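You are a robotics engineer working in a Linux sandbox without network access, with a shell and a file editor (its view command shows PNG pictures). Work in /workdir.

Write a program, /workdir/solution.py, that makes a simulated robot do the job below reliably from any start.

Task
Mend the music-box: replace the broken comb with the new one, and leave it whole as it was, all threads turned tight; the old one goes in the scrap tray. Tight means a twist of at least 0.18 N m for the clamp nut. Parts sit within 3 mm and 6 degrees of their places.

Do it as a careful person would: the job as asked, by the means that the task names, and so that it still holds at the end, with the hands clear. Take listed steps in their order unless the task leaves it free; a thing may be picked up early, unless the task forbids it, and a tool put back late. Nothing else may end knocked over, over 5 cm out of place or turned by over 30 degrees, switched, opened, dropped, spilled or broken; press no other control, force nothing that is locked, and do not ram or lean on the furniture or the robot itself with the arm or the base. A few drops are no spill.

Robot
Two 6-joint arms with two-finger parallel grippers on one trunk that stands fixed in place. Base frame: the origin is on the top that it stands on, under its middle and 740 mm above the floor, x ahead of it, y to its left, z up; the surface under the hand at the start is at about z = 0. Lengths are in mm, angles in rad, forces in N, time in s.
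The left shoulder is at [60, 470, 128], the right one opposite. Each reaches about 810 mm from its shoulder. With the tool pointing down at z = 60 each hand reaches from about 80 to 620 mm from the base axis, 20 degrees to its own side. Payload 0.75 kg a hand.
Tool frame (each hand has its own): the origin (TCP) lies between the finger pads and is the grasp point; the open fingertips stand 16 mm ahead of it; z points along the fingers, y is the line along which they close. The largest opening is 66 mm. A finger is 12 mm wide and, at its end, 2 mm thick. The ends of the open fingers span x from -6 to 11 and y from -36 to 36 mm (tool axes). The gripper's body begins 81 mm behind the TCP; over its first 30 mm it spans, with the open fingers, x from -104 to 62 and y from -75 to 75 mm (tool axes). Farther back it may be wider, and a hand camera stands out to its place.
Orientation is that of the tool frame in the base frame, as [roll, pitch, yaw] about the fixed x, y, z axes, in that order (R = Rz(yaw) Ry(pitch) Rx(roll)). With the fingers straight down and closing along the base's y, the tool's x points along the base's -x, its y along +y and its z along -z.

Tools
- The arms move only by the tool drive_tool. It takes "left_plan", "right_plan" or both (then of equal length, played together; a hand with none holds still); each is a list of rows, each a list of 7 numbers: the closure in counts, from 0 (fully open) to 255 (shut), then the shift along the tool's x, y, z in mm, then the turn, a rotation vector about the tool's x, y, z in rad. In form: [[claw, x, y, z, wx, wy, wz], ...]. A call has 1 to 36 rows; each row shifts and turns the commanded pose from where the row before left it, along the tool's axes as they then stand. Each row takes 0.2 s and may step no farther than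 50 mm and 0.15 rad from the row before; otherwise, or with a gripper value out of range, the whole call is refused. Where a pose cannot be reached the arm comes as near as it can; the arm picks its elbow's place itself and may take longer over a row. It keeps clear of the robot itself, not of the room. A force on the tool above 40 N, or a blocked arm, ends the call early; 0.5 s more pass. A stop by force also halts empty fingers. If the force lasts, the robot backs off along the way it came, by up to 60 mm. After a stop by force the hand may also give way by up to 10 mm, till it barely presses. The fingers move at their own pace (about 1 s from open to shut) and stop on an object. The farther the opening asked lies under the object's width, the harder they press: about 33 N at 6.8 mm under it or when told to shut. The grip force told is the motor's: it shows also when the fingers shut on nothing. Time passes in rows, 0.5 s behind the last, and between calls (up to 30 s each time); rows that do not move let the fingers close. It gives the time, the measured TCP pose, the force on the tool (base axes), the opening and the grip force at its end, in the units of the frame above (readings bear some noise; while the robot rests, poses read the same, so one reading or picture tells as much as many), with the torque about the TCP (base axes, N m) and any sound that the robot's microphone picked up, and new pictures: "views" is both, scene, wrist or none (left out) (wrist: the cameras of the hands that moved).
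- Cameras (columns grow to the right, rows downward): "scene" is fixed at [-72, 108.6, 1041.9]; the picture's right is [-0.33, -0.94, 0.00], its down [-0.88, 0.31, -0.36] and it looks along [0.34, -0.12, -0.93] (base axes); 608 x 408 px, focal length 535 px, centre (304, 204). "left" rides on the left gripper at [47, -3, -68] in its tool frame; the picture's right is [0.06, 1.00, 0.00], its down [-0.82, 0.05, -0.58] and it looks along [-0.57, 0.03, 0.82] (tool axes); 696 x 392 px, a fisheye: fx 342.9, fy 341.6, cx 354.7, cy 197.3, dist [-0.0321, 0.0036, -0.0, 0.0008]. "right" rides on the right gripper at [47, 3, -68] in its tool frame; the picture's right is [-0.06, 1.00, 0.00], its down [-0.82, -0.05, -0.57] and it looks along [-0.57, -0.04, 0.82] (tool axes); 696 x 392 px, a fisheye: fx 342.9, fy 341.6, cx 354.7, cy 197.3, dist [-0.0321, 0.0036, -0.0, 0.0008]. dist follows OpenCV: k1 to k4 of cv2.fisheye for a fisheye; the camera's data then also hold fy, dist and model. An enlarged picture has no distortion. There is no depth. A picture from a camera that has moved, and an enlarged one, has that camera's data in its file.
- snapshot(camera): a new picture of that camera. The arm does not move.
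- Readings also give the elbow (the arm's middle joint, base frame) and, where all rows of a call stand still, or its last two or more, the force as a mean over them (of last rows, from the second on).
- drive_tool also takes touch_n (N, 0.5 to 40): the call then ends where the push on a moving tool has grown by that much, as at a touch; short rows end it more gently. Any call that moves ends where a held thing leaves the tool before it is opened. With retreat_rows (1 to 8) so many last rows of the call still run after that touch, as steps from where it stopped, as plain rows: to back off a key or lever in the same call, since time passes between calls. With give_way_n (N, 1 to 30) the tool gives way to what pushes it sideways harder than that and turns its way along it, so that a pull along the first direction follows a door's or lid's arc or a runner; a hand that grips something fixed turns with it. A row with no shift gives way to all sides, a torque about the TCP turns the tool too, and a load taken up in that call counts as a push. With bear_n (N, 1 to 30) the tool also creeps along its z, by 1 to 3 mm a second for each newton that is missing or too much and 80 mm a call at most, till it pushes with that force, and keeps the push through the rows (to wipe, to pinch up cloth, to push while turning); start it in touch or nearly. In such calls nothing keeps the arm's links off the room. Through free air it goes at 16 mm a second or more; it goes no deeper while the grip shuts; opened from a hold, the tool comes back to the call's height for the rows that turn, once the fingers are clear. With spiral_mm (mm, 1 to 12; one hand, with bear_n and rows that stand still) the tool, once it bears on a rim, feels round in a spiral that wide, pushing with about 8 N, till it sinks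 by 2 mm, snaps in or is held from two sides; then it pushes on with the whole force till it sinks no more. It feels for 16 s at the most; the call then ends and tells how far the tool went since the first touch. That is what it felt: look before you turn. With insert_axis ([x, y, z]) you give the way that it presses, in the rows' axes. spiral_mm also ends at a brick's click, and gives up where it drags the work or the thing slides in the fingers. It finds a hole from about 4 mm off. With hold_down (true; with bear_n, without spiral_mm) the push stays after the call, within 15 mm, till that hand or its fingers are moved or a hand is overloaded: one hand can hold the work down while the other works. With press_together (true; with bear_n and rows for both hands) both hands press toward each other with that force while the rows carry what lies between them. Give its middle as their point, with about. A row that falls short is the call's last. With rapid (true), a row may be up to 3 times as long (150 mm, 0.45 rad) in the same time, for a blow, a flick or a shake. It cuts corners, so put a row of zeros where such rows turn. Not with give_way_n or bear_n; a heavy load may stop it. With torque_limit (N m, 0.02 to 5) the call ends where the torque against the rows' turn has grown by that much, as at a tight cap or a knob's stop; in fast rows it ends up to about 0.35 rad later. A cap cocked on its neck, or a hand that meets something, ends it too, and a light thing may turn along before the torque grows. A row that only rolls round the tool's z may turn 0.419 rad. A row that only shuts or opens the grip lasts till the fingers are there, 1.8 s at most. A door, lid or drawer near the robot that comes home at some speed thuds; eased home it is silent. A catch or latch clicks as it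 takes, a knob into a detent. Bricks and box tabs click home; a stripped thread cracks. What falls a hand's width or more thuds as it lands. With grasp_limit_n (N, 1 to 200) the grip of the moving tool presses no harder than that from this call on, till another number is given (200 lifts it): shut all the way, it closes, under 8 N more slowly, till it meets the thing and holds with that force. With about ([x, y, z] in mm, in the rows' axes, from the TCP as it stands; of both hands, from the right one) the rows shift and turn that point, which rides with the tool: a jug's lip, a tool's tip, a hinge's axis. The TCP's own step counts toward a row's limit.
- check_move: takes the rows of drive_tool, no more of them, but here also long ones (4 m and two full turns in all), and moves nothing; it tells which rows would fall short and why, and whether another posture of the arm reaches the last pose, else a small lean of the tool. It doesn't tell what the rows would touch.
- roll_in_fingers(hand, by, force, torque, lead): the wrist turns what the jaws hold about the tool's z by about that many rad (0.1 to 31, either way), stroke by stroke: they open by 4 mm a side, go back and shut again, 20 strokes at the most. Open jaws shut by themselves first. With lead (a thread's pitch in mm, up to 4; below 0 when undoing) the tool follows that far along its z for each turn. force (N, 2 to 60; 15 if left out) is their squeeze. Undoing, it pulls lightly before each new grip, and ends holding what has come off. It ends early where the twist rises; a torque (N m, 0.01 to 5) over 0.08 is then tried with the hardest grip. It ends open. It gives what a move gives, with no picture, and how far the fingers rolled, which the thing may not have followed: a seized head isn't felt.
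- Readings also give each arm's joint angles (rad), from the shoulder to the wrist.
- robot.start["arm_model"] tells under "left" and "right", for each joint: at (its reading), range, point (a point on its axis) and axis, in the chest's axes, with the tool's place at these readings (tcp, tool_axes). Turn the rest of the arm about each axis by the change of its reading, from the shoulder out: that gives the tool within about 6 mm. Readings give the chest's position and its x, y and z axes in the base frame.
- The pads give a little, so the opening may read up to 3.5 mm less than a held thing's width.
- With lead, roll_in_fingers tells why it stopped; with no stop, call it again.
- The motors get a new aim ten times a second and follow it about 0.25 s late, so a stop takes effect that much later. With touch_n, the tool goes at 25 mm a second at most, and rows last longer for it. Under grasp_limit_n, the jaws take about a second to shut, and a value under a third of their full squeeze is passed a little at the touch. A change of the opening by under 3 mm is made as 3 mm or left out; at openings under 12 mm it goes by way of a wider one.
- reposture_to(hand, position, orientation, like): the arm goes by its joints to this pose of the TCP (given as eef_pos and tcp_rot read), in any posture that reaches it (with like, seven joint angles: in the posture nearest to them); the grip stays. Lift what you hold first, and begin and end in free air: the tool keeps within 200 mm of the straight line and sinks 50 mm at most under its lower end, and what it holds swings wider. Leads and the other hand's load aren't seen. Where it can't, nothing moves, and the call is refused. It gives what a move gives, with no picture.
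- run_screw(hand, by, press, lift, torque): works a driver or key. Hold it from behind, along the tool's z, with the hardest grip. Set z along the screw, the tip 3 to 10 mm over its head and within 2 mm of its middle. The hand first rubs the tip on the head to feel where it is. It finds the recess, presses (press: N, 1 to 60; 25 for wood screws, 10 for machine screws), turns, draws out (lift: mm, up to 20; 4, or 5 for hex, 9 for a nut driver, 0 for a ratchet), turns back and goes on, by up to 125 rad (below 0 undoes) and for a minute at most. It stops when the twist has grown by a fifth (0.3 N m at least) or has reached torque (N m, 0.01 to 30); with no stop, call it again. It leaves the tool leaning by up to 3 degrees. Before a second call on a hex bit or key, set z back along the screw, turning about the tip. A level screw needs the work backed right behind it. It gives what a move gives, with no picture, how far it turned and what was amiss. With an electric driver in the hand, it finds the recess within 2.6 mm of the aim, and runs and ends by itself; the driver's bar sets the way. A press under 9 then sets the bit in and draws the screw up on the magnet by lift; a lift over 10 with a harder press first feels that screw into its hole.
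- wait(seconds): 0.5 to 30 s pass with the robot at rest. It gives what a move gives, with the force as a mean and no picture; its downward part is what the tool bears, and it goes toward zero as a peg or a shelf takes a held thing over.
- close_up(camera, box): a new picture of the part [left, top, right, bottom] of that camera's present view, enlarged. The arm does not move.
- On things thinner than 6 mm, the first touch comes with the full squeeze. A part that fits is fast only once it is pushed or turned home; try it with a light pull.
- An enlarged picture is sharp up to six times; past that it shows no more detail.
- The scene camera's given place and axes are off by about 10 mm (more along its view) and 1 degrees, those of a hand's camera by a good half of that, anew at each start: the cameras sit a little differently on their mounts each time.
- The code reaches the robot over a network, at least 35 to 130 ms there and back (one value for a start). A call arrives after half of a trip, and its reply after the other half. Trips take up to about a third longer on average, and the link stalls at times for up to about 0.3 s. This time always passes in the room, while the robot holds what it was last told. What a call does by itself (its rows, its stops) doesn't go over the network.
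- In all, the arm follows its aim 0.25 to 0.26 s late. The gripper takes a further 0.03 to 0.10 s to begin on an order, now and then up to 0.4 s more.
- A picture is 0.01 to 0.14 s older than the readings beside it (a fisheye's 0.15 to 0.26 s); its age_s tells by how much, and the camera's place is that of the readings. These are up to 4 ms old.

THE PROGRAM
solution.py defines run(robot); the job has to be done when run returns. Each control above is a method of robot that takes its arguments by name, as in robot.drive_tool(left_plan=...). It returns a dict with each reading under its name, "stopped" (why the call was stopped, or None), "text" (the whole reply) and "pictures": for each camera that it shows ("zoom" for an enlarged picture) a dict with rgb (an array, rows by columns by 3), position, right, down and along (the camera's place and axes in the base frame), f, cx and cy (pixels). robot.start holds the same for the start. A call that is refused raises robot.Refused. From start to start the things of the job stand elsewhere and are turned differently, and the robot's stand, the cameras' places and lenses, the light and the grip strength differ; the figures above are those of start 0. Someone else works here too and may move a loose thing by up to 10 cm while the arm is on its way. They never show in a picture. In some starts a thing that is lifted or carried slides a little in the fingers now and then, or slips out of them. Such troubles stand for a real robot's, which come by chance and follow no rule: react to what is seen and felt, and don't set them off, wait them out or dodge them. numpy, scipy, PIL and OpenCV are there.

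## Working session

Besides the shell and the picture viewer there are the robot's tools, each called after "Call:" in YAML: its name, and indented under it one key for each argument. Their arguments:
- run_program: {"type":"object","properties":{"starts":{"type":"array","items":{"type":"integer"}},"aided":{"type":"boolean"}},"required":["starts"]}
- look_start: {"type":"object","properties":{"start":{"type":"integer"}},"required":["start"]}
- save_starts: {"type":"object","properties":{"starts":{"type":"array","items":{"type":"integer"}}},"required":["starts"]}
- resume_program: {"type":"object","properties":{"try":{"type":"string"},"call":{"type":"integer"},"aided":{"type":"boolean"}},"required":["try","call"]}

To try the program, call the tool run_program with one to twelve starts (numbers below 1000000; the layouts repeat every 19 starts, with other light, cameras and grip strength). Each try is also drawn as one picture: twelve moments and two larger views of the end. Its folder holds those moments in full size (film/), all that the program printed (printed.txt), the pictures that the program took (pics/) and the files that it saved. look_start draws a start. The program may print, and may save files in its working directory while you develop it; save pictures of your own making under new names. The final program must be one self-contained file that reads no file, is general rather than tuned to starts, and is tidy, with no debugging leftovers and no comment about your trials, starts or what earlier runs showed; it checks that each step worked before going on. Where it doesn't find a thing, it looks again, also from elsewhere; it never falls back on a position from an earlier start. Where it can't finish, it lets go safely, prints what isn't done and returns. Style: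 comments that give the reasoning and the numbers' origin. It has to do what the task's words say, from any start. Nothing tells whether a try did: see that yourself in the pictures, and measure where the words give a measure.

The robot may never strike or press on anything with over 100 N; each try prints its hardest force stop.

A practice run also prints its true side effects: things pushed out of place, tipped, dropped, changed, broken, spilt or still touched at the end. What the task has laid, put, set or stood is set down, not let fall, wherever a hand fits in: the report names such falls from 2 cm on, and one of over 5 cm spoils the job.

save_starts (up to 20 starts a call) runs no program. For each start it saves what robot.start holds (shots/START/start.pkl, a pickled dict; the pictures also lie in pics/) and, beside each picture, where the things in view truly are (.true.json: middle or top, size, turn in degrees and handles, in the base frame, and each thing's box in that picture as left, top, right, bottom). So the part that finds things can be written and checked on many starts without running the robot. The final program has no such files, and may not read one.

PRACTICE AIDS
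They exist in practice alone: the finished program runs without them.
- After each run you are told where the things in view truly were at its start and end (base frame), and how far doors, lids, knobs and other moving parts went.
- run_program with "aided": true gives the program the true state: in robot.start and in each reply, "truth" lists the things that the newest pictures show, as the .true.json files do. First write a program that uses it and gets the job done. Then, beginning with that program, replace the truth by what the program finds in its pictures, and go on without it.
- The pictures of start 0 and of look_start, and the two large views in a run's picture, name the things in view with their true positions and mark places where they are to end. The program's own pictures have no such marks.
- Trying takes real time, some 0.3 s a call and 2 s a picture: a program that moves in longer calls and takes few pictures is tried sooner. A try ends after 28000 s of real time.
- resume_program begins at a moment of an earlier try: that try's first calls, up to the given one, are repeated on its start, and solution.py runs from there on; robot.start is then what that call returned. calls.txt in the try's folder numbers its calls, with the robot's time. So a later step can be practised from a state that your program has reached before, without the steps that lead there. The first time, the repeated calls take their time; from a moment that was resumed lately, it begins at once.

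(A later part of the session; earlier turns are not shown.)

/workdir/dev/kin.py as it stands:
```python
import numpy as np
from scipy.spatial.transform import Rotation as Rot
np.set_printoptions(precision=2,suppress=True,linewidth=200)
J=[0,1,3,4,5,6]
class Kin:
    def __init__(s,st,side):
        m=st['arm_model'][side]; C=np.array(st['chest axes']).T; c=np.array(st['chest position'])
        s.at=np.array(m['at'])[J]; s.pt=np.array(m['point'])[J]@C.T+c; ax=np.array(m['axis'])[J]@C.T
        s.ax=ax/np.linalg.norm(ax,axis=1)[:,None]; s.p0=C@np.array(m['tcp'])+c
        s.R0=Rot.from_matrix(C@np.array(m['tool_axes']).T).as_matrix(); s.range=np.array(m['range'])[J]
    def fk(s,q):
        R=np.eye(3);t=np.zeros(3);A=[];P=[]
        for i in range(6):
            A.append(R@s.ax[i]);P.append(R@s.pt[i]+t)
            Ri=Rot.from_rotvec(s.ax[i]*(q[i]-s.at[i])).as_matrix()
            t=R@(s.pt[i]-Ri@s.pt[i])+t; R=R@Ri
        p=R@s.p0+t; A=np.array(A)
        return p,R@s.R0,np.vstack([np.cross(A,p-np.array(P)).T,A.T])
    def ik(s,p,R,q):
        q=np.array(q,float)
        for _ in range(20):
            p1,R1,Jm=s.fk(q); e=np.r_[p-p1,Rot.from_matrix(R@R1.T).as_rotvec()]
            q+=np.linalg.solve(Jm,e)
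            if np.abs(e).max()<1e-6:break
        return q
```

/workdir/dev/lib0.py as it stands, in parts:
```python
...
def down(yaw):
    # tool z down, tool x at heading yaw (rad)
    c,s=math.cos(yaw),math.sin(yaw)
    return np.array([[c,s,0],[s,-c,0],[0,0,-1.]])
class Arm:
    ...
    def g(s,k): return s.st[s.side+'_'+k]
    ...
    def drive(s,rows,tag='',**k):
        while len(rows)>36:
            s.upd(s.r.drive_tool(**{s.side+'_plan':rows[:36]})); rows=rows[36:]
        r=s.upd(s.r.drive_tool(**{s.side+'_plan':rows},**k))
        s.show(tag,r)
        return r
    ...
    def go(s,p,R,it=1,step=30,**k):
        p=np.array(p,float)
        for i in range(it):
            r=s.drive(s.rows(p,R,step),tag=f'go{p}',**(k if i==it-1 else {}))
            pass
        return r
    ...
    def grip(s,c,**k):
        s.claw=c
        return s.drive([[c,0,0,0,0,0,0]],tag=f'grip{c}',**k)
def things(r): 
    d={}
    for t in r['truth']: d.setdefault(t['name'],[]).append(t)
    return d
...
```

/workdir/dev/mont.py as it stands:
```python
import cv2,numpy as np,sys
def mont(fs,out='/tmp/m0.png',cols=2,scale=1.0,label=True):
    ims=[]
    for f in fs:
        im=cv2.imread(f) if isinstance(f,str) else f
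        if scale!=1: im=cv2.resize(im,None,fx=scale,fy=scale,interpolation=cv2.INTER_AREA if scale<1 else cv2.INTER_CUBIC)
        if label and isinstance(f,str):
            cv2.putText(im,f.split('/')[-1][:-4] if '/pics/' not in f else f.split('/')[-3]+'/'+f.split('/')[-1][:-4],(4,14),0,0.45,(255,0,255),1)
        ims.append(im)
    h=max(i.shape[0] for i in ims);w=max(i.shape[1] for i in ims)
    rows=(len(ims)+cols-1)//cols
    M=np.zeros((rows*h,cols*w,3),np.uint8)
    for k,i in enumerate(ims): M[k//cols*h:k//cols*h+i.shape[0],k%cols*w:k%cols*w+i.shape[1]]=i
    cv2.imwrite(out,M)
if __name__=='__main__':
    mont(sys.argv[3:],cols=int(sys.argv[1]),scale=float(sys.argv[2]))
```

View /tmp/m0.png

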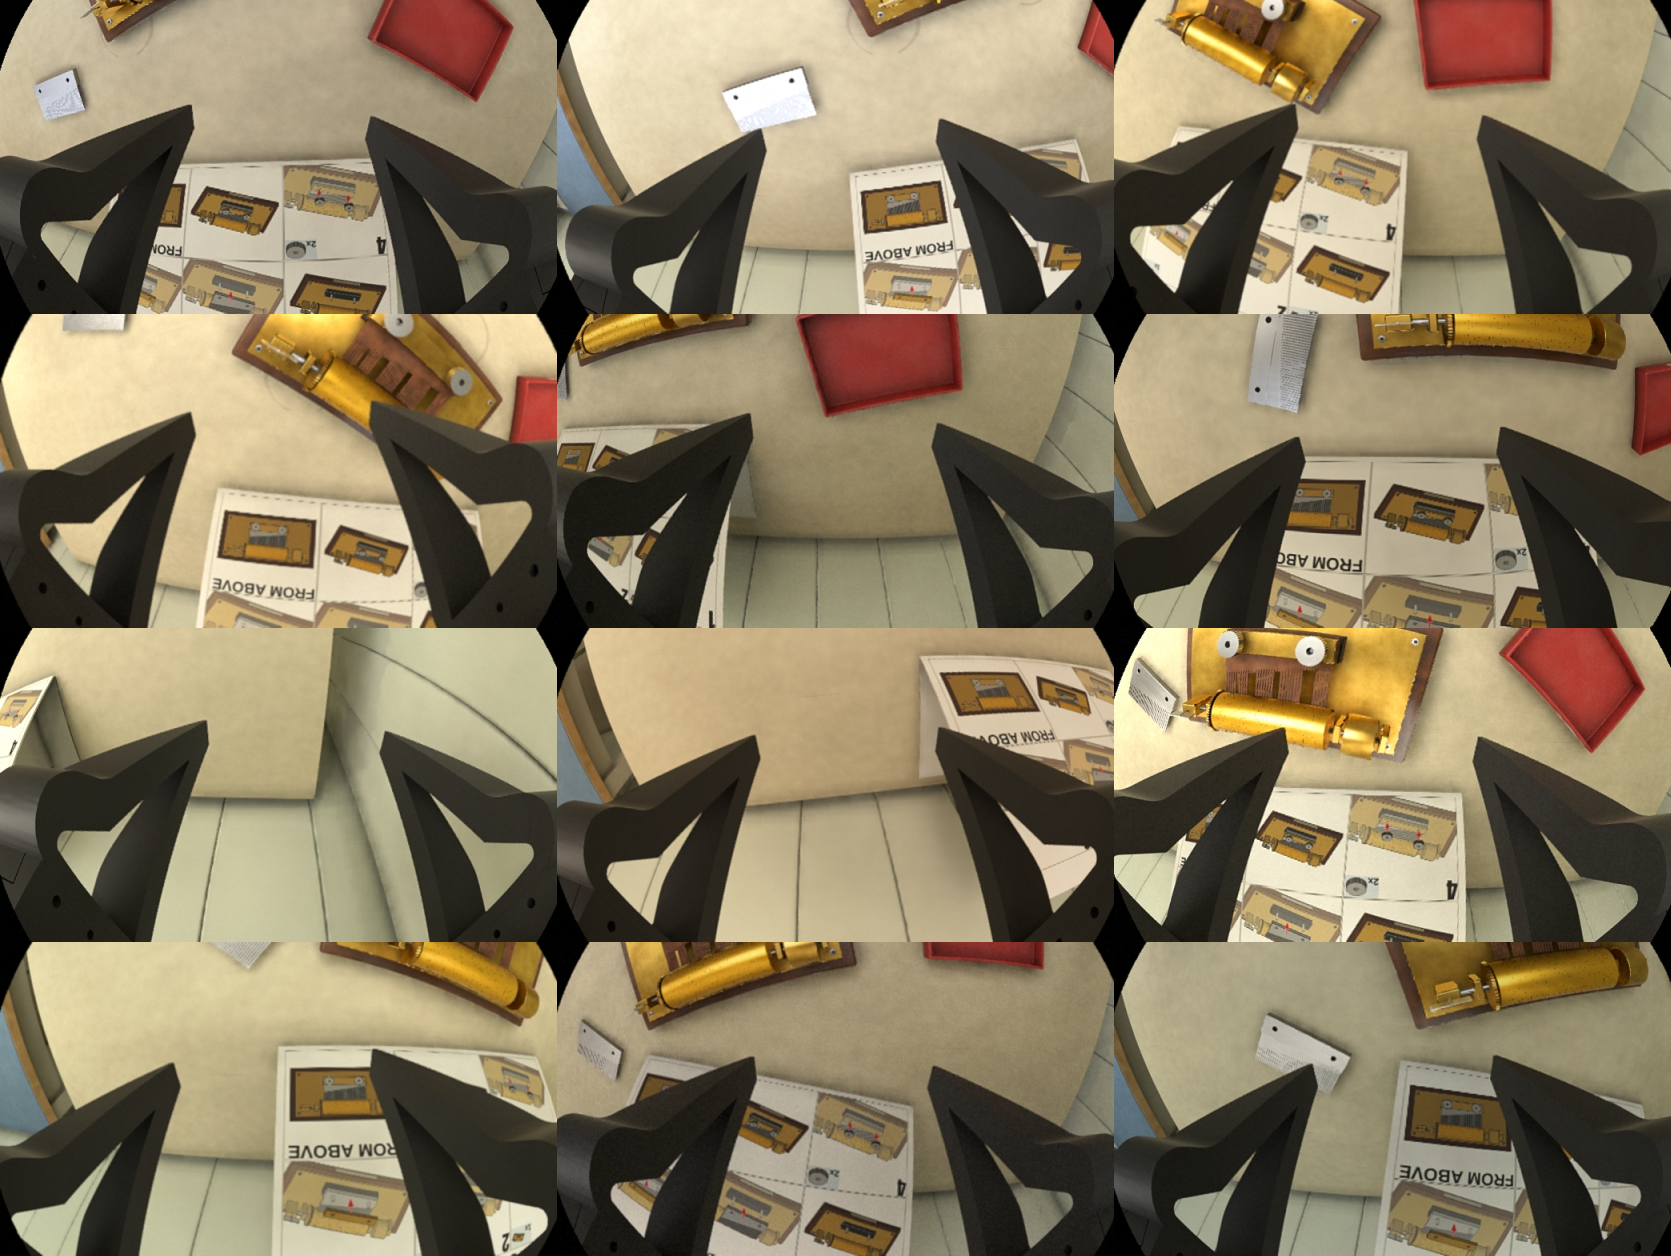

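```bash
cd /workdir; cat > dev/e6.py <<'EOF'
import pickle
def run(robot):
    st=dict(robot.start); log=[]
    A=Arm(robot,'right',st); K=Kin(st,'right')
    A.show=lambda *a: None
    S={'p':A.p,'R':A.R}
    def path(poses,**k):
        rows=[]
        for p,R in poses:
            rows.append([0,*map(float,S['R'].T@(p-S['p'])),*map(float,Rot.from_matrix(S['R'].T@R).as_rotvec())]); S['p'],S['R']=p,R
        return A.drive(rows,**k)
    def line(p,R,n):
        rv=Rot.from_matrix(S['R'].T@R).as_rotvec()
        return [(S['p']+(p-S['p'])*(i+1)/n,S['R']@Rot.from_rotvec(rv*(i+1)/n).as_matrix()) for i in range(n)]
    def dith(p,R,amps):
        Jm=K.fk(np.array(A.g('joint angles'))[J])[2]; out=[]
        for a in amps:
            v=Jm@(a*1e-3*np.array([.8,1,-1,1,1,1])); out.append((p+v[:3],Rot.from_rotvec(v[3:]).as_matrix()@R))
        return out+[(p,R)]
    p0=np.array([230,-100,150.]);R0=down(math.pi)
    path(line(p0,R0,20))
    rng=np.random.default_rng(0)
    alt=lambda a,b,n,rep=1:[x*(-1)**i for i,x in enumerate(np.linspace(a,b,n)) for _ in range(rep)]
    for name,amps in (('none',[]),('a12',alt(16,4,12)),('b8x2',alt(14,4,8,2)),('c24',alt(16,4,24)),('d6',alt(16,6,6)),('e12big',alt(25,6,12))):
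        E=[]
        for i in range(10):
            p=p0+rng.normal(0,6,3)
            path(line(p,R0,1)+dith(p,R0,amps))
            E.append(np.r_[A.p-p,Rot.from_matrix(A.R@R0.T).as_rotvec()*57.3])
        E=np.array(E); print(name,'mean',E.mean(0),'sd',E.std(0),'t',st['time']); print(E[:,:3].T)
EOF
cat dev/lib0.py dev/kin.py dev/e6.py > solution.py
```

```text
(no output)
```

Call:
run_program:
  starts: [3]
  aided: true

```text
start 3: the program ran to its end; ended at 202 s after 61 calls; force stops 0; side effects: none; picture: runs/008_start3/film.png
truly, at the start (base frame, mm): musical box middle [234.0, -164.0, 40.0], turned -76.0 degrees; new comb middle [270.0, -414.0, 5.0], turned 144.0 degrees; clamp bar middle [200.0, -173.0, 56.0], turned -76.0 degrees; clamp nut middle [189.0, -132.0, 67.0], turned -76.0 degrees; clamp nut middle [210.0, -214.0, 67.0], turned -76.0 degrees; broken comb middle [220.0, -168.0, 47.0], turned -76.0 degrees; scrap tray inside top [211.0, 210.0, 4.0], turned -58.0 degrees; leaflet middle [495.0, -82.0, 133.0], turned -88.0 degrees; scrap tray middle [211.0, 210.0, 13.0], turned -58.0 degrees
truly, at the end (base frame, mm): musical box middle [234.0, -164.0, 40.0], turned -76.0 degrees; new comb middle [270.0, -414.0, 5.0], turned 144.0 degrees; clamp bar middle [200.0, -173.0, 56.0], turned -76.0 degrees; clamp nut middle [189.0, -132.0, 67.0], turned -76.0 degrees; clamp nut middle [210.0, -214.0, 67.0], turned -76.0 degrees; broken comb middle [220.0, -168.0, 47.0], turned -76.0 degrees; scrap tray inside top [211.0, 210.0, 4.0], turned -58.0 degrees; leaflet middle [495.0, -82.0, 133.0], turned -88.0 degrees; scrap tray middle [211.0, 210.0, 13.0], turned -58.0 degrees
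none mean [-0.17 -1.23 -4.4  -1.01  0.01 -0.16] sd [1.26 1.49 2.66 0.3  0.11 0.06] t 14.1
[[-0.75 -0.33 -2.42  1.59  1.15 -1.41 -1.37  0.    0.48  1.33]
 [-1.51 -0.59 -3.68 -0.56 -1.99 -2.13 -2.16  1.09 -2.16  1.35]
 [-2.04 -2.07 -0.78 -6.35 -5.62 -8.6  -1.63 -7.21 -2.84 -6.82]]
a12 mean [ 0.13 -1.32 -5.22 -1.07 -0.2   0.11] sd [0.34 0.5  1.61 0.22 0.08 0.11] t 47.6
[[ 0.46 -0.05  0.12 -0.66  0.22  0.58 -0.01  0.45 -0.07  0.22]
 [-0.44 -1.59 -0.92 -2.05 -1.89 -0.65 -1.19 -1.27 -1.77 -1.4 ]
 [-6.44 -3.13 -6.9  -6.58 -2.09 -4.16 -5.44 -6.74 -4.38 -6.33]]
b8x2 mean [-0.12 -1.54 -4.22 -0.95 -0.28 -0.  ] sd [0.56 0.48 0.81 0.1  0.1  0.17] t 89.3
[[ 0.82  0.28 -0.6  -0.08 -0.62 -0.18 -1.29  0.3   0.17  0.03]
 [-1.78 -1.57 -1.12 -1.81 -1.49 -0.63 -1.71 -1.43 -1.28 -2.57]
 [-2.94 -4.25 -4.   -5.7  -3.53 -3.61 -5.43 -3.95 -4.69 -4.13]]
c24 mean [ 0.24 -1.28 -4.39 -1.01 -0.29 -0.03] sd [0.44 0.45 1.47 0.21 0.08 0.13] t 146.9
[[-0.08  0.11  0.33  0.91  0.89 -0.72  0.3   0.24  0.33  0.04]
 [-1.15 -1.3  -1.79 -0.92 -0.45 -1.52 -1.52 -1.85 -0.65 -1.66]
 [-2.7  -6.19 -4.85 -5.04 -6.24 -4.93 -2.61 -2.91 -5.93 -2.49]]
d6 mean [ 0.56 -1.9  -4.92 -1.19 -0.26 -0.02] sd [0.51 0.71 1.33 0.2  0.1  0.11] t 168.5
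[[-0.13  0.26  0.64  0.38  0.55 -0.15  1.69  0.66  0.88  0.85]
 [-1.16 -2.09 -2.35 -1.74 -3.13 -2.61 -1.17 -2.53 -1.15 -1.08]
 [-3.35 -5.78 -3.89 -5.01 -3.42 -2.9  -6.54 -6.   -5.69 -6.58]]
e12big mean [-0.1  -1.13 -4.65 -1.1  -0.24  0.02] sd [0.36 0.36 1.22 0.18 0.11 0.11] t 202.2
[[-0.47  0.26  0.2   0.29 -0.42 -0.6   0.32  0.21 -0.28 -0.47]
 [-1.5  -1.23 -1.36 -0.48 -0.98 -0.52 -1.3  -1.2  -1.59 -1.09]
 [-5.1  -2.99 -2.89 -5.21 -4.1  -4.88 -3.4  -5.23 -6.86 -5.86]]
```

```bash
cd /workdir
cat > dev/e7.py <<'EOF'
def run(robot):
    st=dict(robot.start); T=things(st)
    arms={s:Arm(robot,s,st) for s in('left','right')}
    meta=[]
    def shot(side,tag):
        r=robot.snapshot(camera=side); A=arms[side]
        meta.append(dict(tag=tag,side=side,pic=r['pictures'][side],p=A.p,R=A.R,gap=A.g('finger_gap'),q=A.g('joint angles'),truth=T))
    for a in arms.values(): a.show=lambda *a:None
    arms['left'].go([330,330,250],down(math.pi)); arms['right'].go([380,-330,250],down(math.pi))
    meta.append(dict(tag='scene',pic=robot.snapshot(camera='scene')['pictures']['scene'],truth=T))
    b=T['musical box'][0]; yaw=math.radians(b['yaw']); c=np.array(b['centre']); c[2]=0
    ex=np.array([math.cos(yaw),math.sin(yaw),0]); ey=np.array([-ex[1],ex[0],0]); ez=np.array([0,0,1.])
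    for side,sg in(('right',1),('left',-1)):
        A=arms[side]; home=A.p
        for cl in (0,100,180):
            A.grip(cl); robot.wait(seconds=0.5); shot(side,'finger')
        A.claw=0
        A.go(c-30*ey+230*ez,down(yaw-math.pi/2)); shot(side,'high')
        A.claw=100
        A.go(c+sg*42*ex-36*ey+115*ez,down(yaw-math.pi/2),2); shot(side,'nut')
        A.go(c+sg*42*ex-36*ey+115*ez,down(yaw-math.pi/2+sg*math.pi/2),2); shot(side,'nut90')
        A.go(c+sg*70*ex-36*ey+100*ez,down(yaw-math.pi/2+sg*math.pi/2),2); shot(side,'end')
        A.go(A.p+[0,0,120],A.R)
        A.go(home,down(math.pi))
    A=arms['right'];b=T['new comb'][0]; yaw=math.radians(b['yaw']); c=np.array(b['centre']); c[2]=0
    A.claw=0
    A.go(c+[0,0,120],down(math.pi),2); shot('right','comb')
    pickle.dump(meta,open('meta.pkl','wb'))
EOF
(echo "import pickle"; cat dev/lib0.py dev/e7.py) > solution.py
```

```text
(no output)
```

Call:
run_program:
  starts: [1,3,8,11,12,13,14,18]
  aided: true

```text
start 1: the program ran to its end; ended at 58 s after 50 calls; force stops 0; side effects: none; picture: runs/009_start1/film.png
truly, at the start (base frame, mm): musical box middle [298.0, 88.0, 40.0], turned -119.0 degrees; new comb middle [210.0, -271.0, 5.0], turned -101.0 degrees; clamp bar middle [267.0, 105.0, 56.0], turned -119.0 degrees; clamp nut middle [287.0, 142.0, 67.0], turned -119.0 degrees; clamp nut middle [246.0, 69.0, 67.0], turned -119.0 degrees; broken comb middle [285.0, 95.0, 47.0], turned -119.0 degrees; scrap tray inside top [307.0, 392.0, 4.0], turned -76.0 degrees; scrap tray middle [307.0, 392.0, 13.0], turned -76.0 degrees; leaflet middle [583.0, 95.0, 133.0], turned -93.0 degrees
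truly, at the end (base frame, mm): musical box middle [298.0, 88.0, 40.0], turned -119.0 degrees; new comb middle [210.0, -271.0, 5.0], turned -101.0 degrees; clamp bar middle [267.0, 105.0, 56.0], turned -119.0 degrees; clamp nut middle [287.0, 142.0, 67.0], turned -119.0 degrees; clamp nut middle [246.0, 69.0, 67.0], turned -119.0 degrees; broken comb middle [285.0, 95.0, 47.0], turned -119.0 degrees; scrap tray inside top [307.0, 392.0, 4.0], turned -76.0 degrees; scrap tray middle [307.0, 392.0, 13.0], turned -76.0 degrees; leaflet middle [583.0, 95.0, 133.0], turned -93.0 degrees

start 3: the program ran to its end; ended at 49 s after 50 calls; force stops 0; side effects: none; picture: runs/009_start3/film.png
truly, at the start (base frame, mm): musical box middle [234.0, -164.0, 40.0], turned -76.0 degrees; new comb middle [270.0, -414.0, 5.0], turned 144.0 degrees; clamp bar middle [200.0, -173.0, 56.0], turned -76.0 degrees; clamp nut middle [189.0, -132.0, 67.0], turned -76.0 degrees; clamp nut middle [210.0, -214.0, 67.0], turned -76.0 degrees; broken comb middle [220.0, -168.0, 47.0], turned -76.0 degrees; scrap tray inside top [211.0, 210.0, 4.0], turned -58.0 degrees; leaflet middle [495.0, -82.0, 133.0], turned -88.0 degrees; scrap tray middle [211.0, 210.0, 13.0], turned -58.0 degrees
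truly, at the end (base frame, mm): musical box middle [234.0, -164.0, 40.0], turned -76.0 degrees; new comb middle [270.0, -414.0, 5.0], turned 144.0 degrees; clamp bar middle [200.0, -173.0, 56.0], turned -76.0 degrees; clamp nut middle [189.0, -132.0, 67.0], turned -76.0 degrees; clamp nut middle [210.0, -214.0, 67.0], turned -76.0 degrees; broken comb middle [220.0, -168.0, 47.0], turned -76.0 degrees; scrap tray inside top [211.0, 210.0, 4.0], turned -58.0 degrees; scrap tray middle [211.0, 210.0, 13.0], turned -58.0 degrees; leaflet middle [495.0, -82.0, 133.0], turned -88.0 degrees

start 8: the program ran to its end; ended at 54 s after 50 calls; force stops 0; side effects: none; picture: runs/009_start8/film.png
truly, at the start (base frame, mm): musical box middle [263.0, -7.0, 40.0], turned -95.0 degrees; new comb middle [190.0, -283.0, 5.0], turned -45.0 degrees; clamp bar middle [227.0, -4.0, 56.0], turned -95.0 degrees; clamp nut middle [231.0, 38.0, 67.0], turned -95.0 degrees; clamp nut middle [224.0, -46.0, 67.0], turned -95.0 degrees; broken comb middle [249.0, -5.0, 47.0], turned -95.0 degrees; scrap tray inside top [319.0, 322.0, 4.0], turned -65.0 degrees; leaflet middle [547.0, -37.0, 133.0], turned -90.0 degrees; scrap tray middle [319.0, 322.0, 13.0], turned -65.0 degrees
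truly, at the end (base frame, mm): musical box middle [263.0, -7.0, 40.0], turned -95.0 degrees; new comb middle [190.0, -283.0, 5.0], turned -45.0 degrees; clamp bar middle [227.0, -4.0, 56.0], turned -95.0 degrees; clamp nut middle [231.0, 38.0, 67.0], turned -95.0 degrees; clamp nut middle [224.0, -46.0, 67.0], turned -95.0 degrees; broken comb middle [249.0, -5.0, 47.0], turned -95.0 degrees; scrap tray inside top [319.0, 322.0, 4.0], turned -65.0 degrees; scrap tray middle [319.0, 322.0, 13.0], turned -65.0 degrees; leaflet middle [547.0, -37.0, 133.0], turned -90.0 degrees

start 11: the program ran to its end; ended at 54 s after 50 calls; force stops 0; side effects: none; picture: runs/009_start11/film.png
truly, at the start (base frame, mm): musical box middle [293.0, 14.0, 40.0], turned -46.0 degrees; new comb middle [232.0, -317.0, 5.0], turned 130.0 degrees; clamp bar middle [267.0, -11.0, 56.0], turned -46.0 degrees; clamp nut middle [238.0, 19.0, 67.0], turned -46.0 degrees; clamp nut middle [296.0, -42.0, 67.0], turned -46.0 degrees; broken comb middle [283.0, 3.0, 47.0], turned -46.0 degrees; scrap tray inside top [243.0, 359.0, 4.0], turned -117.0 degrees; leaflet middle [573.0, 35.0, 133.0], turned -88.0 degrees; scrap tray middle [243.0, 359.0, 13.0], turned -117.0 degrees
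truly, at the end (base frame, mm): musical box middle [293.0, 14.0, 40.0], turned -46.0 degrees; new comb middle [232.0, -317.0, 5.0], turned 130.0 degrees; clamp bar middle [267.0, -11.0, 56.0], turned -46.0 degrees; clamp nut middle [238.0, 19.0, 67.0], turned -46.0 degrees; clamp nut middle [296.0, -42.0, 67.0], turned -46.0 degrees; broken comb middle [283.0, 3.0, 47.0], turned -46.0 degrees; scrap tray inside top [243.0, 359.0, 4.0], turned -117.0 degrees; scrap tray middle [243.0, 359.0, 13.0], turned -117.0 degrees; leaflet middle [573.0, 35.0, 133.0], turned -88.0 degrees

start 12: the program ran to its end; ended at 55 s after 50 calls; force stops 0; side effects: none; picture: runs/009_start12/film.png
truly, at the start (base frame, mm): musical box middle [213.0, -53.0, 40.0], turned -124.0 degrees; new comb middle [338.0, -339.0, 5.0], turned -47.0 degrees; clamp bar middle [183.0, -33.0, 56.0], turned -124.0 degrees; clamp nut middle [206.0, 2.0, 67.0], turned -124.0 degrees; clamp nut middle [159.0, -68.0, 67.0], turned -124.0 degrees; broken comb middle [200.0, -45.0, 47.0], turned -124.0 degrees; scrap tray inside top [354.0, 283.0, 4.0], turned -86.0 degrees; scrap tray middle [354.0, 283.0, 13.0], turned -86.0 degrees; leaflet middle [616.0, 15.0, 133.0], turned -97.0 degrees
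truly, at the end (base frame, mm): musical box middle [213.0, -53.0, 40.0], turned -124.0 degrees; new comb middle [338.0, -339.0, 5.0], turned -47.0 degrees; clamp bar middle [183.0, -33.0, 56.0], turned -124.0 degrees; clamp nut middle [206.0, 2.0, 67.0], turned -124.0 degrees; clamp nut middle [159.0, -68.0, 67.0], turned -124.0 degrees; broken comb middle [200.0, -45.0, 47.0], turned -124.0 degrees; scrap tray inside top [354.0, 283.0, 4.0], turned -86.0 degrees; scrap tray middle [354.0, 283.0, 13.0], turned -86.0 degrees; leaflet middle [616.0, 15.0, 133.0], turned -97.0 degrees

start 13: the program ran to its end; ended at 53 s after 50 calls; force stops 0; side effects: none; picture: runs/009_start13/film.png
truly, at the start (base frame, mm): musical box middle [230.0, -31.0, 40.0], turned -130.0 degrees; new comb middle [440.0, -271.0, 5.0], turned -174.0 degrees; clamp bar middle [203.0, -8.0, 56.0], turned -130.0 degrees; clamp nut middle [230.0, 24.0, 67.0], turned -130.0 degrees; clamp nut middle [175.0, -40.0, 67.0], turned -130.0 degrees; broken comb middle [219.0, -22.0, 47.0], turned -130.0 degrees; scrap tray inside top [263.0, 297.0, 4.0], turned -121.0 degrees; scrap tray middle [263.0, 297.0, 13.0], turned -121.0 degrees; leaflet middle [618.0, 72.0, 133.0], turned -93.0 degrees
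truly, at the end (base frame, mm): musical box middle [230.0, -31.0, 40.0], turned -130.0 degrees; new comb middle [440.0, -271.0, 5.0], turned -174.0 degrees; clamp bar middle [203.0, -8.0, 56.0], turned -130.0 degrees; clamp nut middle [230.0, 24.0, 67.0], turned -130.0 degrees; clamp nut middle [175.0, -40.0, 67.0], turned -130.0 degrees; broken comb middle [219.0, -22.0, 47.0], turned -130.0 degrees; scrap tray inside top [263.0, 297.0, 4.0], turned -121.0 degrees; scrap tray middle [263.0, 297.0, 13.0], turned -121.0 degrees; leaflet middle [618.0, 72.0, 133.0], turned -93.0 degrees

start 14: the program ran to its end; ended at 51 s after 50 calls; force stops 0; side effects: none; picture: runs/009_start14/film.png
truly, at the start (base frame, mm): musical box middle [215.0, -108.0, 40.0], turned -67.0 degrees; new comb middle [298.0, -423.0, 5.0], turned 10.0 degrees; clamp bar middle [182.0, -122.0, 56.0], turned -67.0 degrees; clamp nut middle [166.0, -83.0, 67.0], turned -67.0 degrees; clamp nut middle [198.0, -161.0, 67.0], turned -67.0 degrees; broken comb middle [202.0, -114.0, 47.0], turned -67.0 degrees; scrap tray inside top [222.0, 241.0, 4.0], turned -83.0 degrees; scrap tray middle [222.0, 241.0, 13.0], turned -83.0 degrees; leaflet middle [522.0, -82.0, 133.0], turned -88.0 degrees
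truly, at the end (base frame, mm): musical box middle [215.0, -108.0, 40.0], turned -67.0 degrees; new comb middle [298.0, -423.0, 5.0], turned 10.0 degrees; clamp bar middle [182.0, -122.0, 56.0], turned -67.0 degrees; clamp nut middle [166.0, -83.0, 67.0], turned -67.0 degrees; clamp nut middle [198.0, -161.0, 67.0], turned -67.0 degrees; broken comb middle [202.0, -114.0, 47.0], turned -67.0 degrees; scrap tray inside top [222.0, 241.0, 4.0], turned -83.0 degrees; scrap tray middle [222.0, 241.0, 13.0], turned -83.0 degrees; leaflet middle [522.0, -82.0, 133.0], turned -88.0 degrees

start 18: the program ran to its end; ended at 50 s after 50 calls; force stops 0; side effects: none; picture: runs/009_start18/film.png
truly, at the start (base frame, mm): musical box middle [349.0, -46.0, 40.0], turned -73.0 degrees; new comb middle [365.0, -396.0, 5.0], turned -161.0 degrees; clamp bar middle [314.0, -56.0, 56.0], turned -73.0 degrees; clamp nut middle [302.0, -16.0, 67.0], turned -73.0 degrees; clamp nut middle [326.0, -96.0, 67.0], turned -73.0 degrees; broken comb middle [334.0, -50.0, 47.0], turned -73.0 degrees; scrap tray inside top [281.0, 301.0, 4.0], turned -109.0 degrees; scrap tray middle [281.0, 301.0, 13.0], turned -109.0 degrees; leaflet middle [635.0, -146.0, 133.0], turned -92.0 degrees
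truly, at the end (base frame, mm): musical box middle [349.0, -46.0, 40.0], turned -73.0 degrees; new comb middle [365.0, -396.0, 5.0], turned -161.0 degrees; clamp bar middle [314.0, -56.0, 56.0], turned -73.0 degrees; clamp nut middle [302.0, -16.0, 67.0], turned -73.0 degrees; clamp nut middle [326.0, -96.0, 67.0], turned -73.0 degrees; broken comb middle [334.0, -50.0, 47.0], turned -73.0 degrees; scrap tray inside top [281.0, 301.0, 4.0], turned -109.0 degrees; scrap tray middle [281.0, 301.0, 13.0], turned -109.0 degrees; leaflet middle [635.0, -146.0, 133.0], turned -92.0 degrees
```

```bash
cd /workdir
python3 - <<'EOF'
import pickle,numpy as np,cv2,sys
sys.path.insert(0,'dev')
from mont import mont
m=pickle.load(open('runs/009_start8/meta.pkl','rb'))
ims=[x['pic']['rgb'][...,::-1] for x in m]
mont([ims[i] for i in (1,2,3,4,5,6,7,15,11,12,13,14)],cols=3,scale=0.9)
EOF
```

```text
(no output)
```

View /tmp/m0.png

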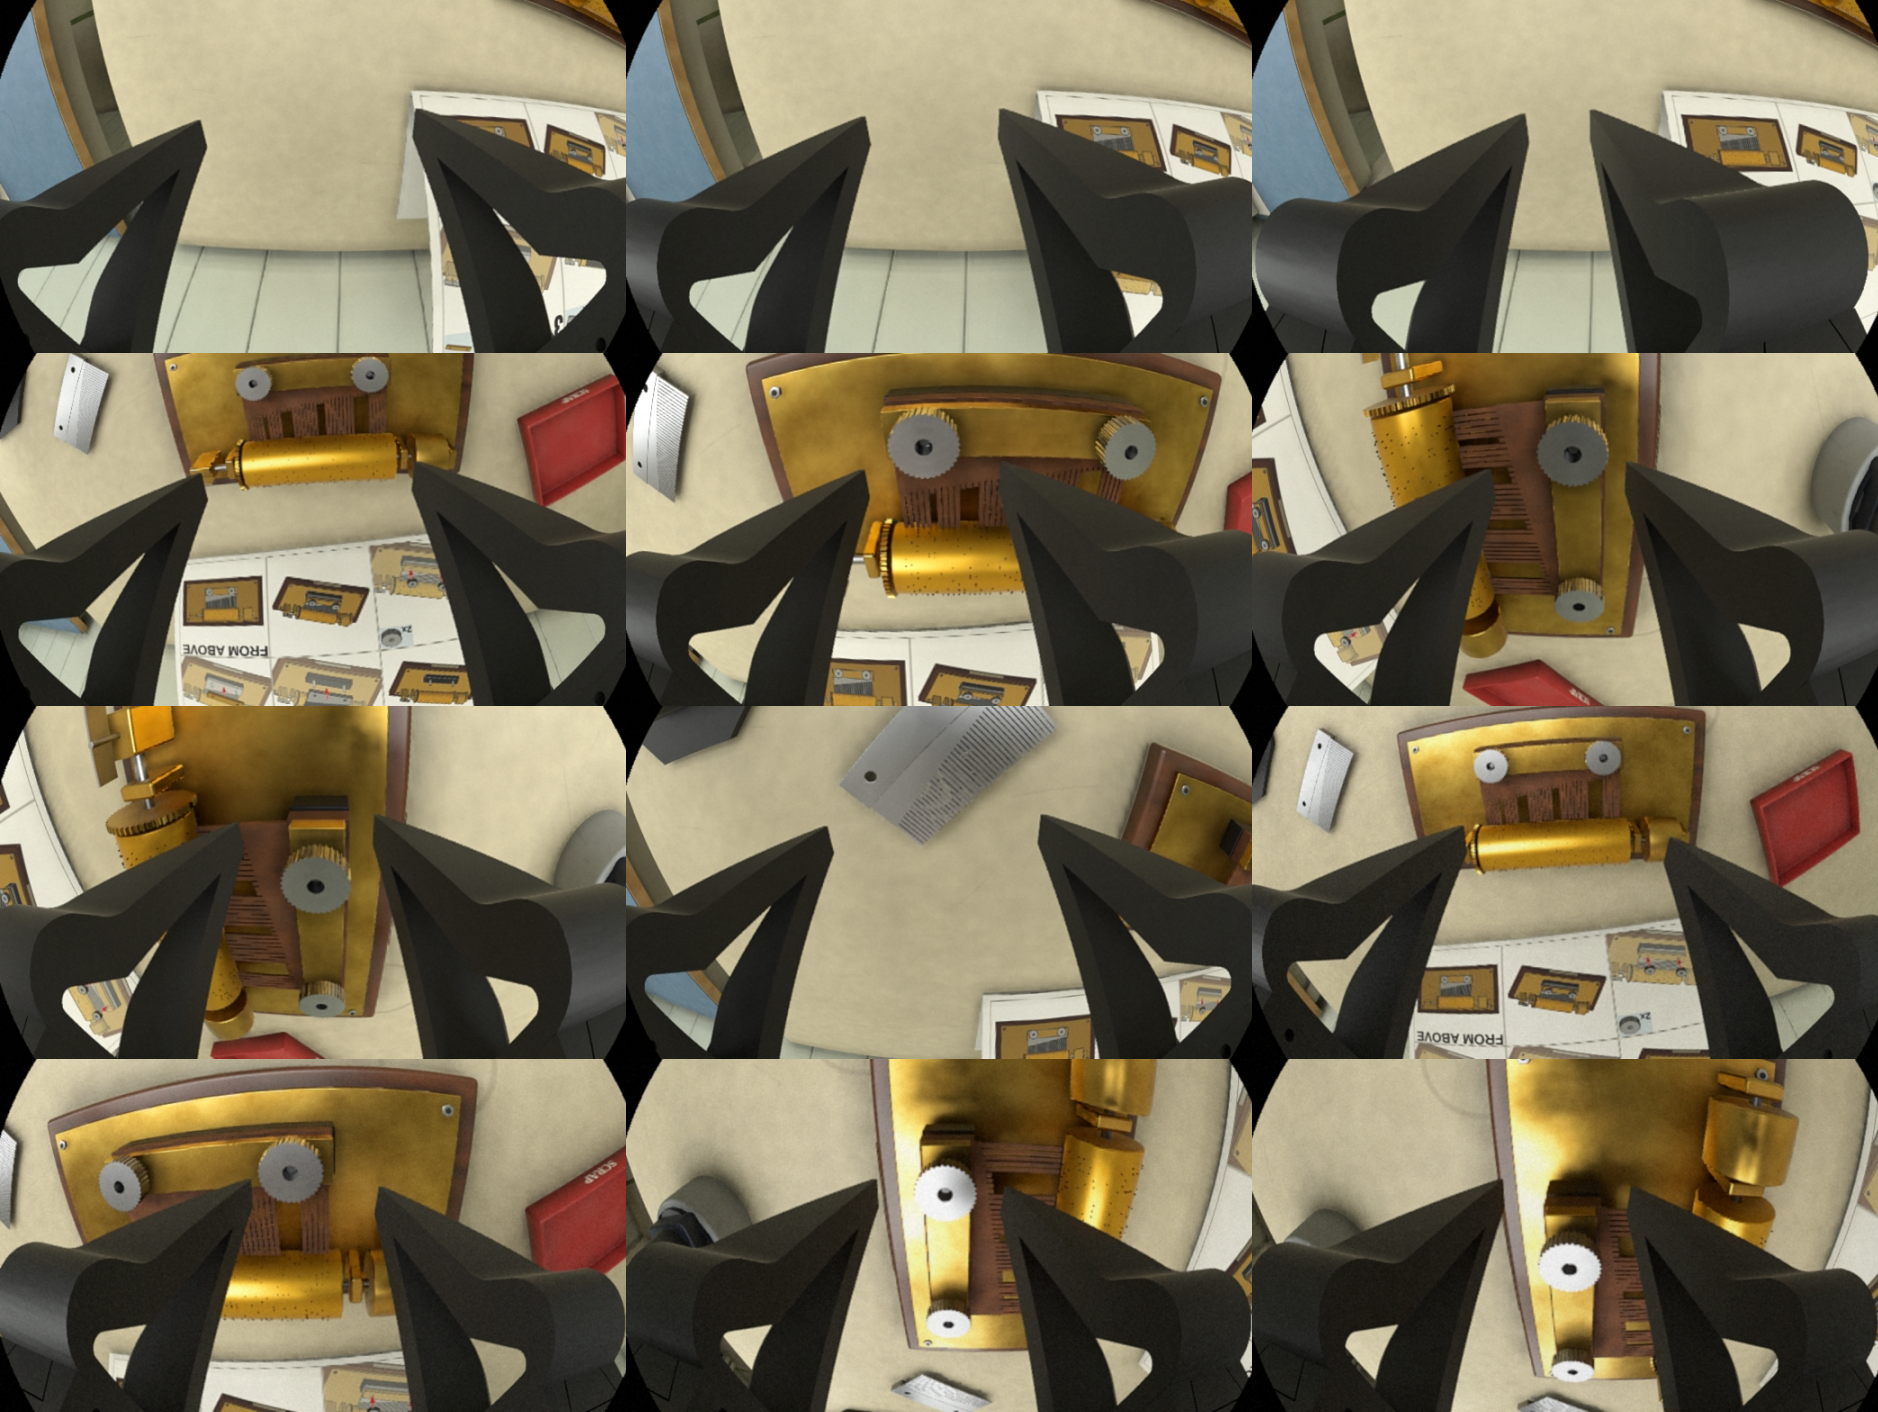

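```bash
cd /workdir; cat > dev/vis0.py <<'EOF'
import numpy as np, cv2, pickle, glob
from scipy.spatial.transform import Rotation as Rot
from scipy.ndimage import map_coordinates
from scipy.optimize import least_squares
np.set_printoptions(precision=2,suppress=True,linewidth=200)
def pose(R,p):
    T=np.eye(4);T[:3,:3]=R;T[:3,3]=p;return T
def inv(T): return pose(T[:3,:3].T,-T[:3,:3].T@T[:3,3])
def ap(T,P): return np.asarray(P,float)@T[:3,:3].T+T[:3,3]
def twist(v): return pose(Rot.from_rotvec(v[3:]).as_matrix(),v[:3])
def flat(x,y,yaw,z=0): return twist([x,y,z,0,0,yaw])
def campose(c): return pose(Rot.from_matrix(np.column_stack([c['right'],c['down'],c['along']])).as_matrix(),c['position'])
def project(c,P):
    P=np.asarray(P,float)
    if c.get('model')=='fisheye':
        r=np.hypot(P[...,0],P[...,1])+1e-9; t=np.arctan2(r,P[...,2]); k=c['dist'];t2=t*t
        s=t*(1+t2*(k[0]+t2*(k[1]+t2*(k[2]+t2*k[3]))))/r
    else: s=1/P[...,2]
    return np.stack([c['cx']+c['f']*s*P[...,0],c['cy']+c.get('fy',c['f'])*s*P[...,1]],-1)
def rays(c,U):
    U=np.asarray(U,float);x=(U[...,0]-c['cx'])/c['f'];y=(U[...,1]-c['cy'])/c.get('fy',c['f'])
    if c.get('model')=='fisheye':
        d=np.hypot(x,y)+1e-9;t=d.copy();k=c['dist']
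        for _ in range(8):
            t2=t*t;t=d/(1+t2*(k[0]+t2*(k[1]+t2*(k[2]+t2*k[3]))))
        return np.stack([x*np.sin(t)/d,y*np.sin(t)/d,np.cos(t)],-1)
    v=np.stack([x,y,np.ones_like(x)],-1);return v/np.linalg.norm(v,axis=-1,keepdims=True)
def metas():
    for f in sorted(glob.glob('runs/009_start*/meta.pkl')):
        yield int(f.split('start')[1].split('/')[0]),pickle.load(open(f,'rb'))
EOF
python3 - <<'EOF'
import sys;sys.path.insert(0,'dev')
from vis0 import *
m=pickle.load(open('runs/009_start8/meta.pkl','rb'))
out=[]
for i in (2,9):
    im=m[i]['pic']['rgb'][90:260,200:500,::-1]
    im=(255*(im/255.)**0.5).astype(np.uint8)
    out.append(cv2.resize(im,None,fx=4,fy=4,interpolation=cv2.INTER_CUBIC))
cv2.imwrite('/tmp/m0.png',np.vstack(out))
for s,m in metas():
    for i in (1,2,3,8,9,10):
        x=m[i];M=inv(pose(x['R'],x['p']))@campose(x['pic'])
        if s in(1,3): print(x['side'],x['gap'],M[:3,3],np.round(M[:3,:3].T.ravel(),4).tolist())
print(m[1]['pic']['dist'].tolist())
EOF
```

```text
right 66.0 [ 48.77   2.79 -67.33] [-0.0604, 0.9982, 0.0003, -0.8174, -0.0493, -0.5739, -0.5728, -0.0349, 0.8189]
right 40.0 [ 48.96   2.68 -67.03] [-0.0603, 0.9982, 0.0003, -0.8174, -0.0492, -0.5739, -0.5728, -0.0348, 0.8189]
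right 18.9 [ 48.96   2.58 -67.04] [-0.0604, 0.9982, 0.0001, -0.8174, -0.0494, -0.5739, -0.5728, -0.0347, 0.8189]
left 66.0 [ 46.75  -2.36 -68.31] [0.0596, 0.9982, -0.0003, -0.8174, 0.0486, -0.574, -0.5729, 0.0344, 0.8189]
left 40.0 [ 46.75  -2.64 -68.6 ] [0.0597, 0.9982, -0.0009, -0.8174, 0.0484, -0.574, -0.5729, 0.035, 0.8189]
left 18.9 [ 46.65  -2.64 -68.6 ] [0.0597, 0.9982, -0.0003, -0.8173, 0.0487, -0.5741, -0.5731, 0.0346, 0.8188]
right 66.0 [ 47.05   3.54 -67.9 ] [-0.0597, 0.9982, -0.0007, -0.8164, -0.0493, -0.5753, -0.5744, -0.0338, 0.8179]
right 40.0 [ 46.91   3.38 -68.08] [-0.0601, 0.9982, 0.0009, -0.8171, -0.0487, -0.5745, -0.5734, -0.0353, 0.8185]
right 19.0 [ 47.01   3.38 -68.08] [-0.0604, 0.9982, 0.0004, -0.8166, -0.0492, -0.5751, -0.5741, -0.0351, 0.8181]
left 66.0 [ 47.12  -3.28 -68.24] [0.0602, 0.9982, -0.0008, -0.8168, 0.0488, -0.5748, -0.5737, 0.0352, 0.8183]
left 40.0 [ 47.15  -3.04 -68.43] [0.0596, 0.9982, -0.0004, -0.8168, 0.0486, -0.5748, -0.5738, 0.0346, 0.8183]
left 19.0 [ 47.15  -3.14 -68.34] [0.0596, 0.9982, -0.0003, -0.8167, 0.0486, -0.575, -0.574, 0.0346, 0.8181]
[-0.0321, 0.0036, -0.0, 0.0008]
```

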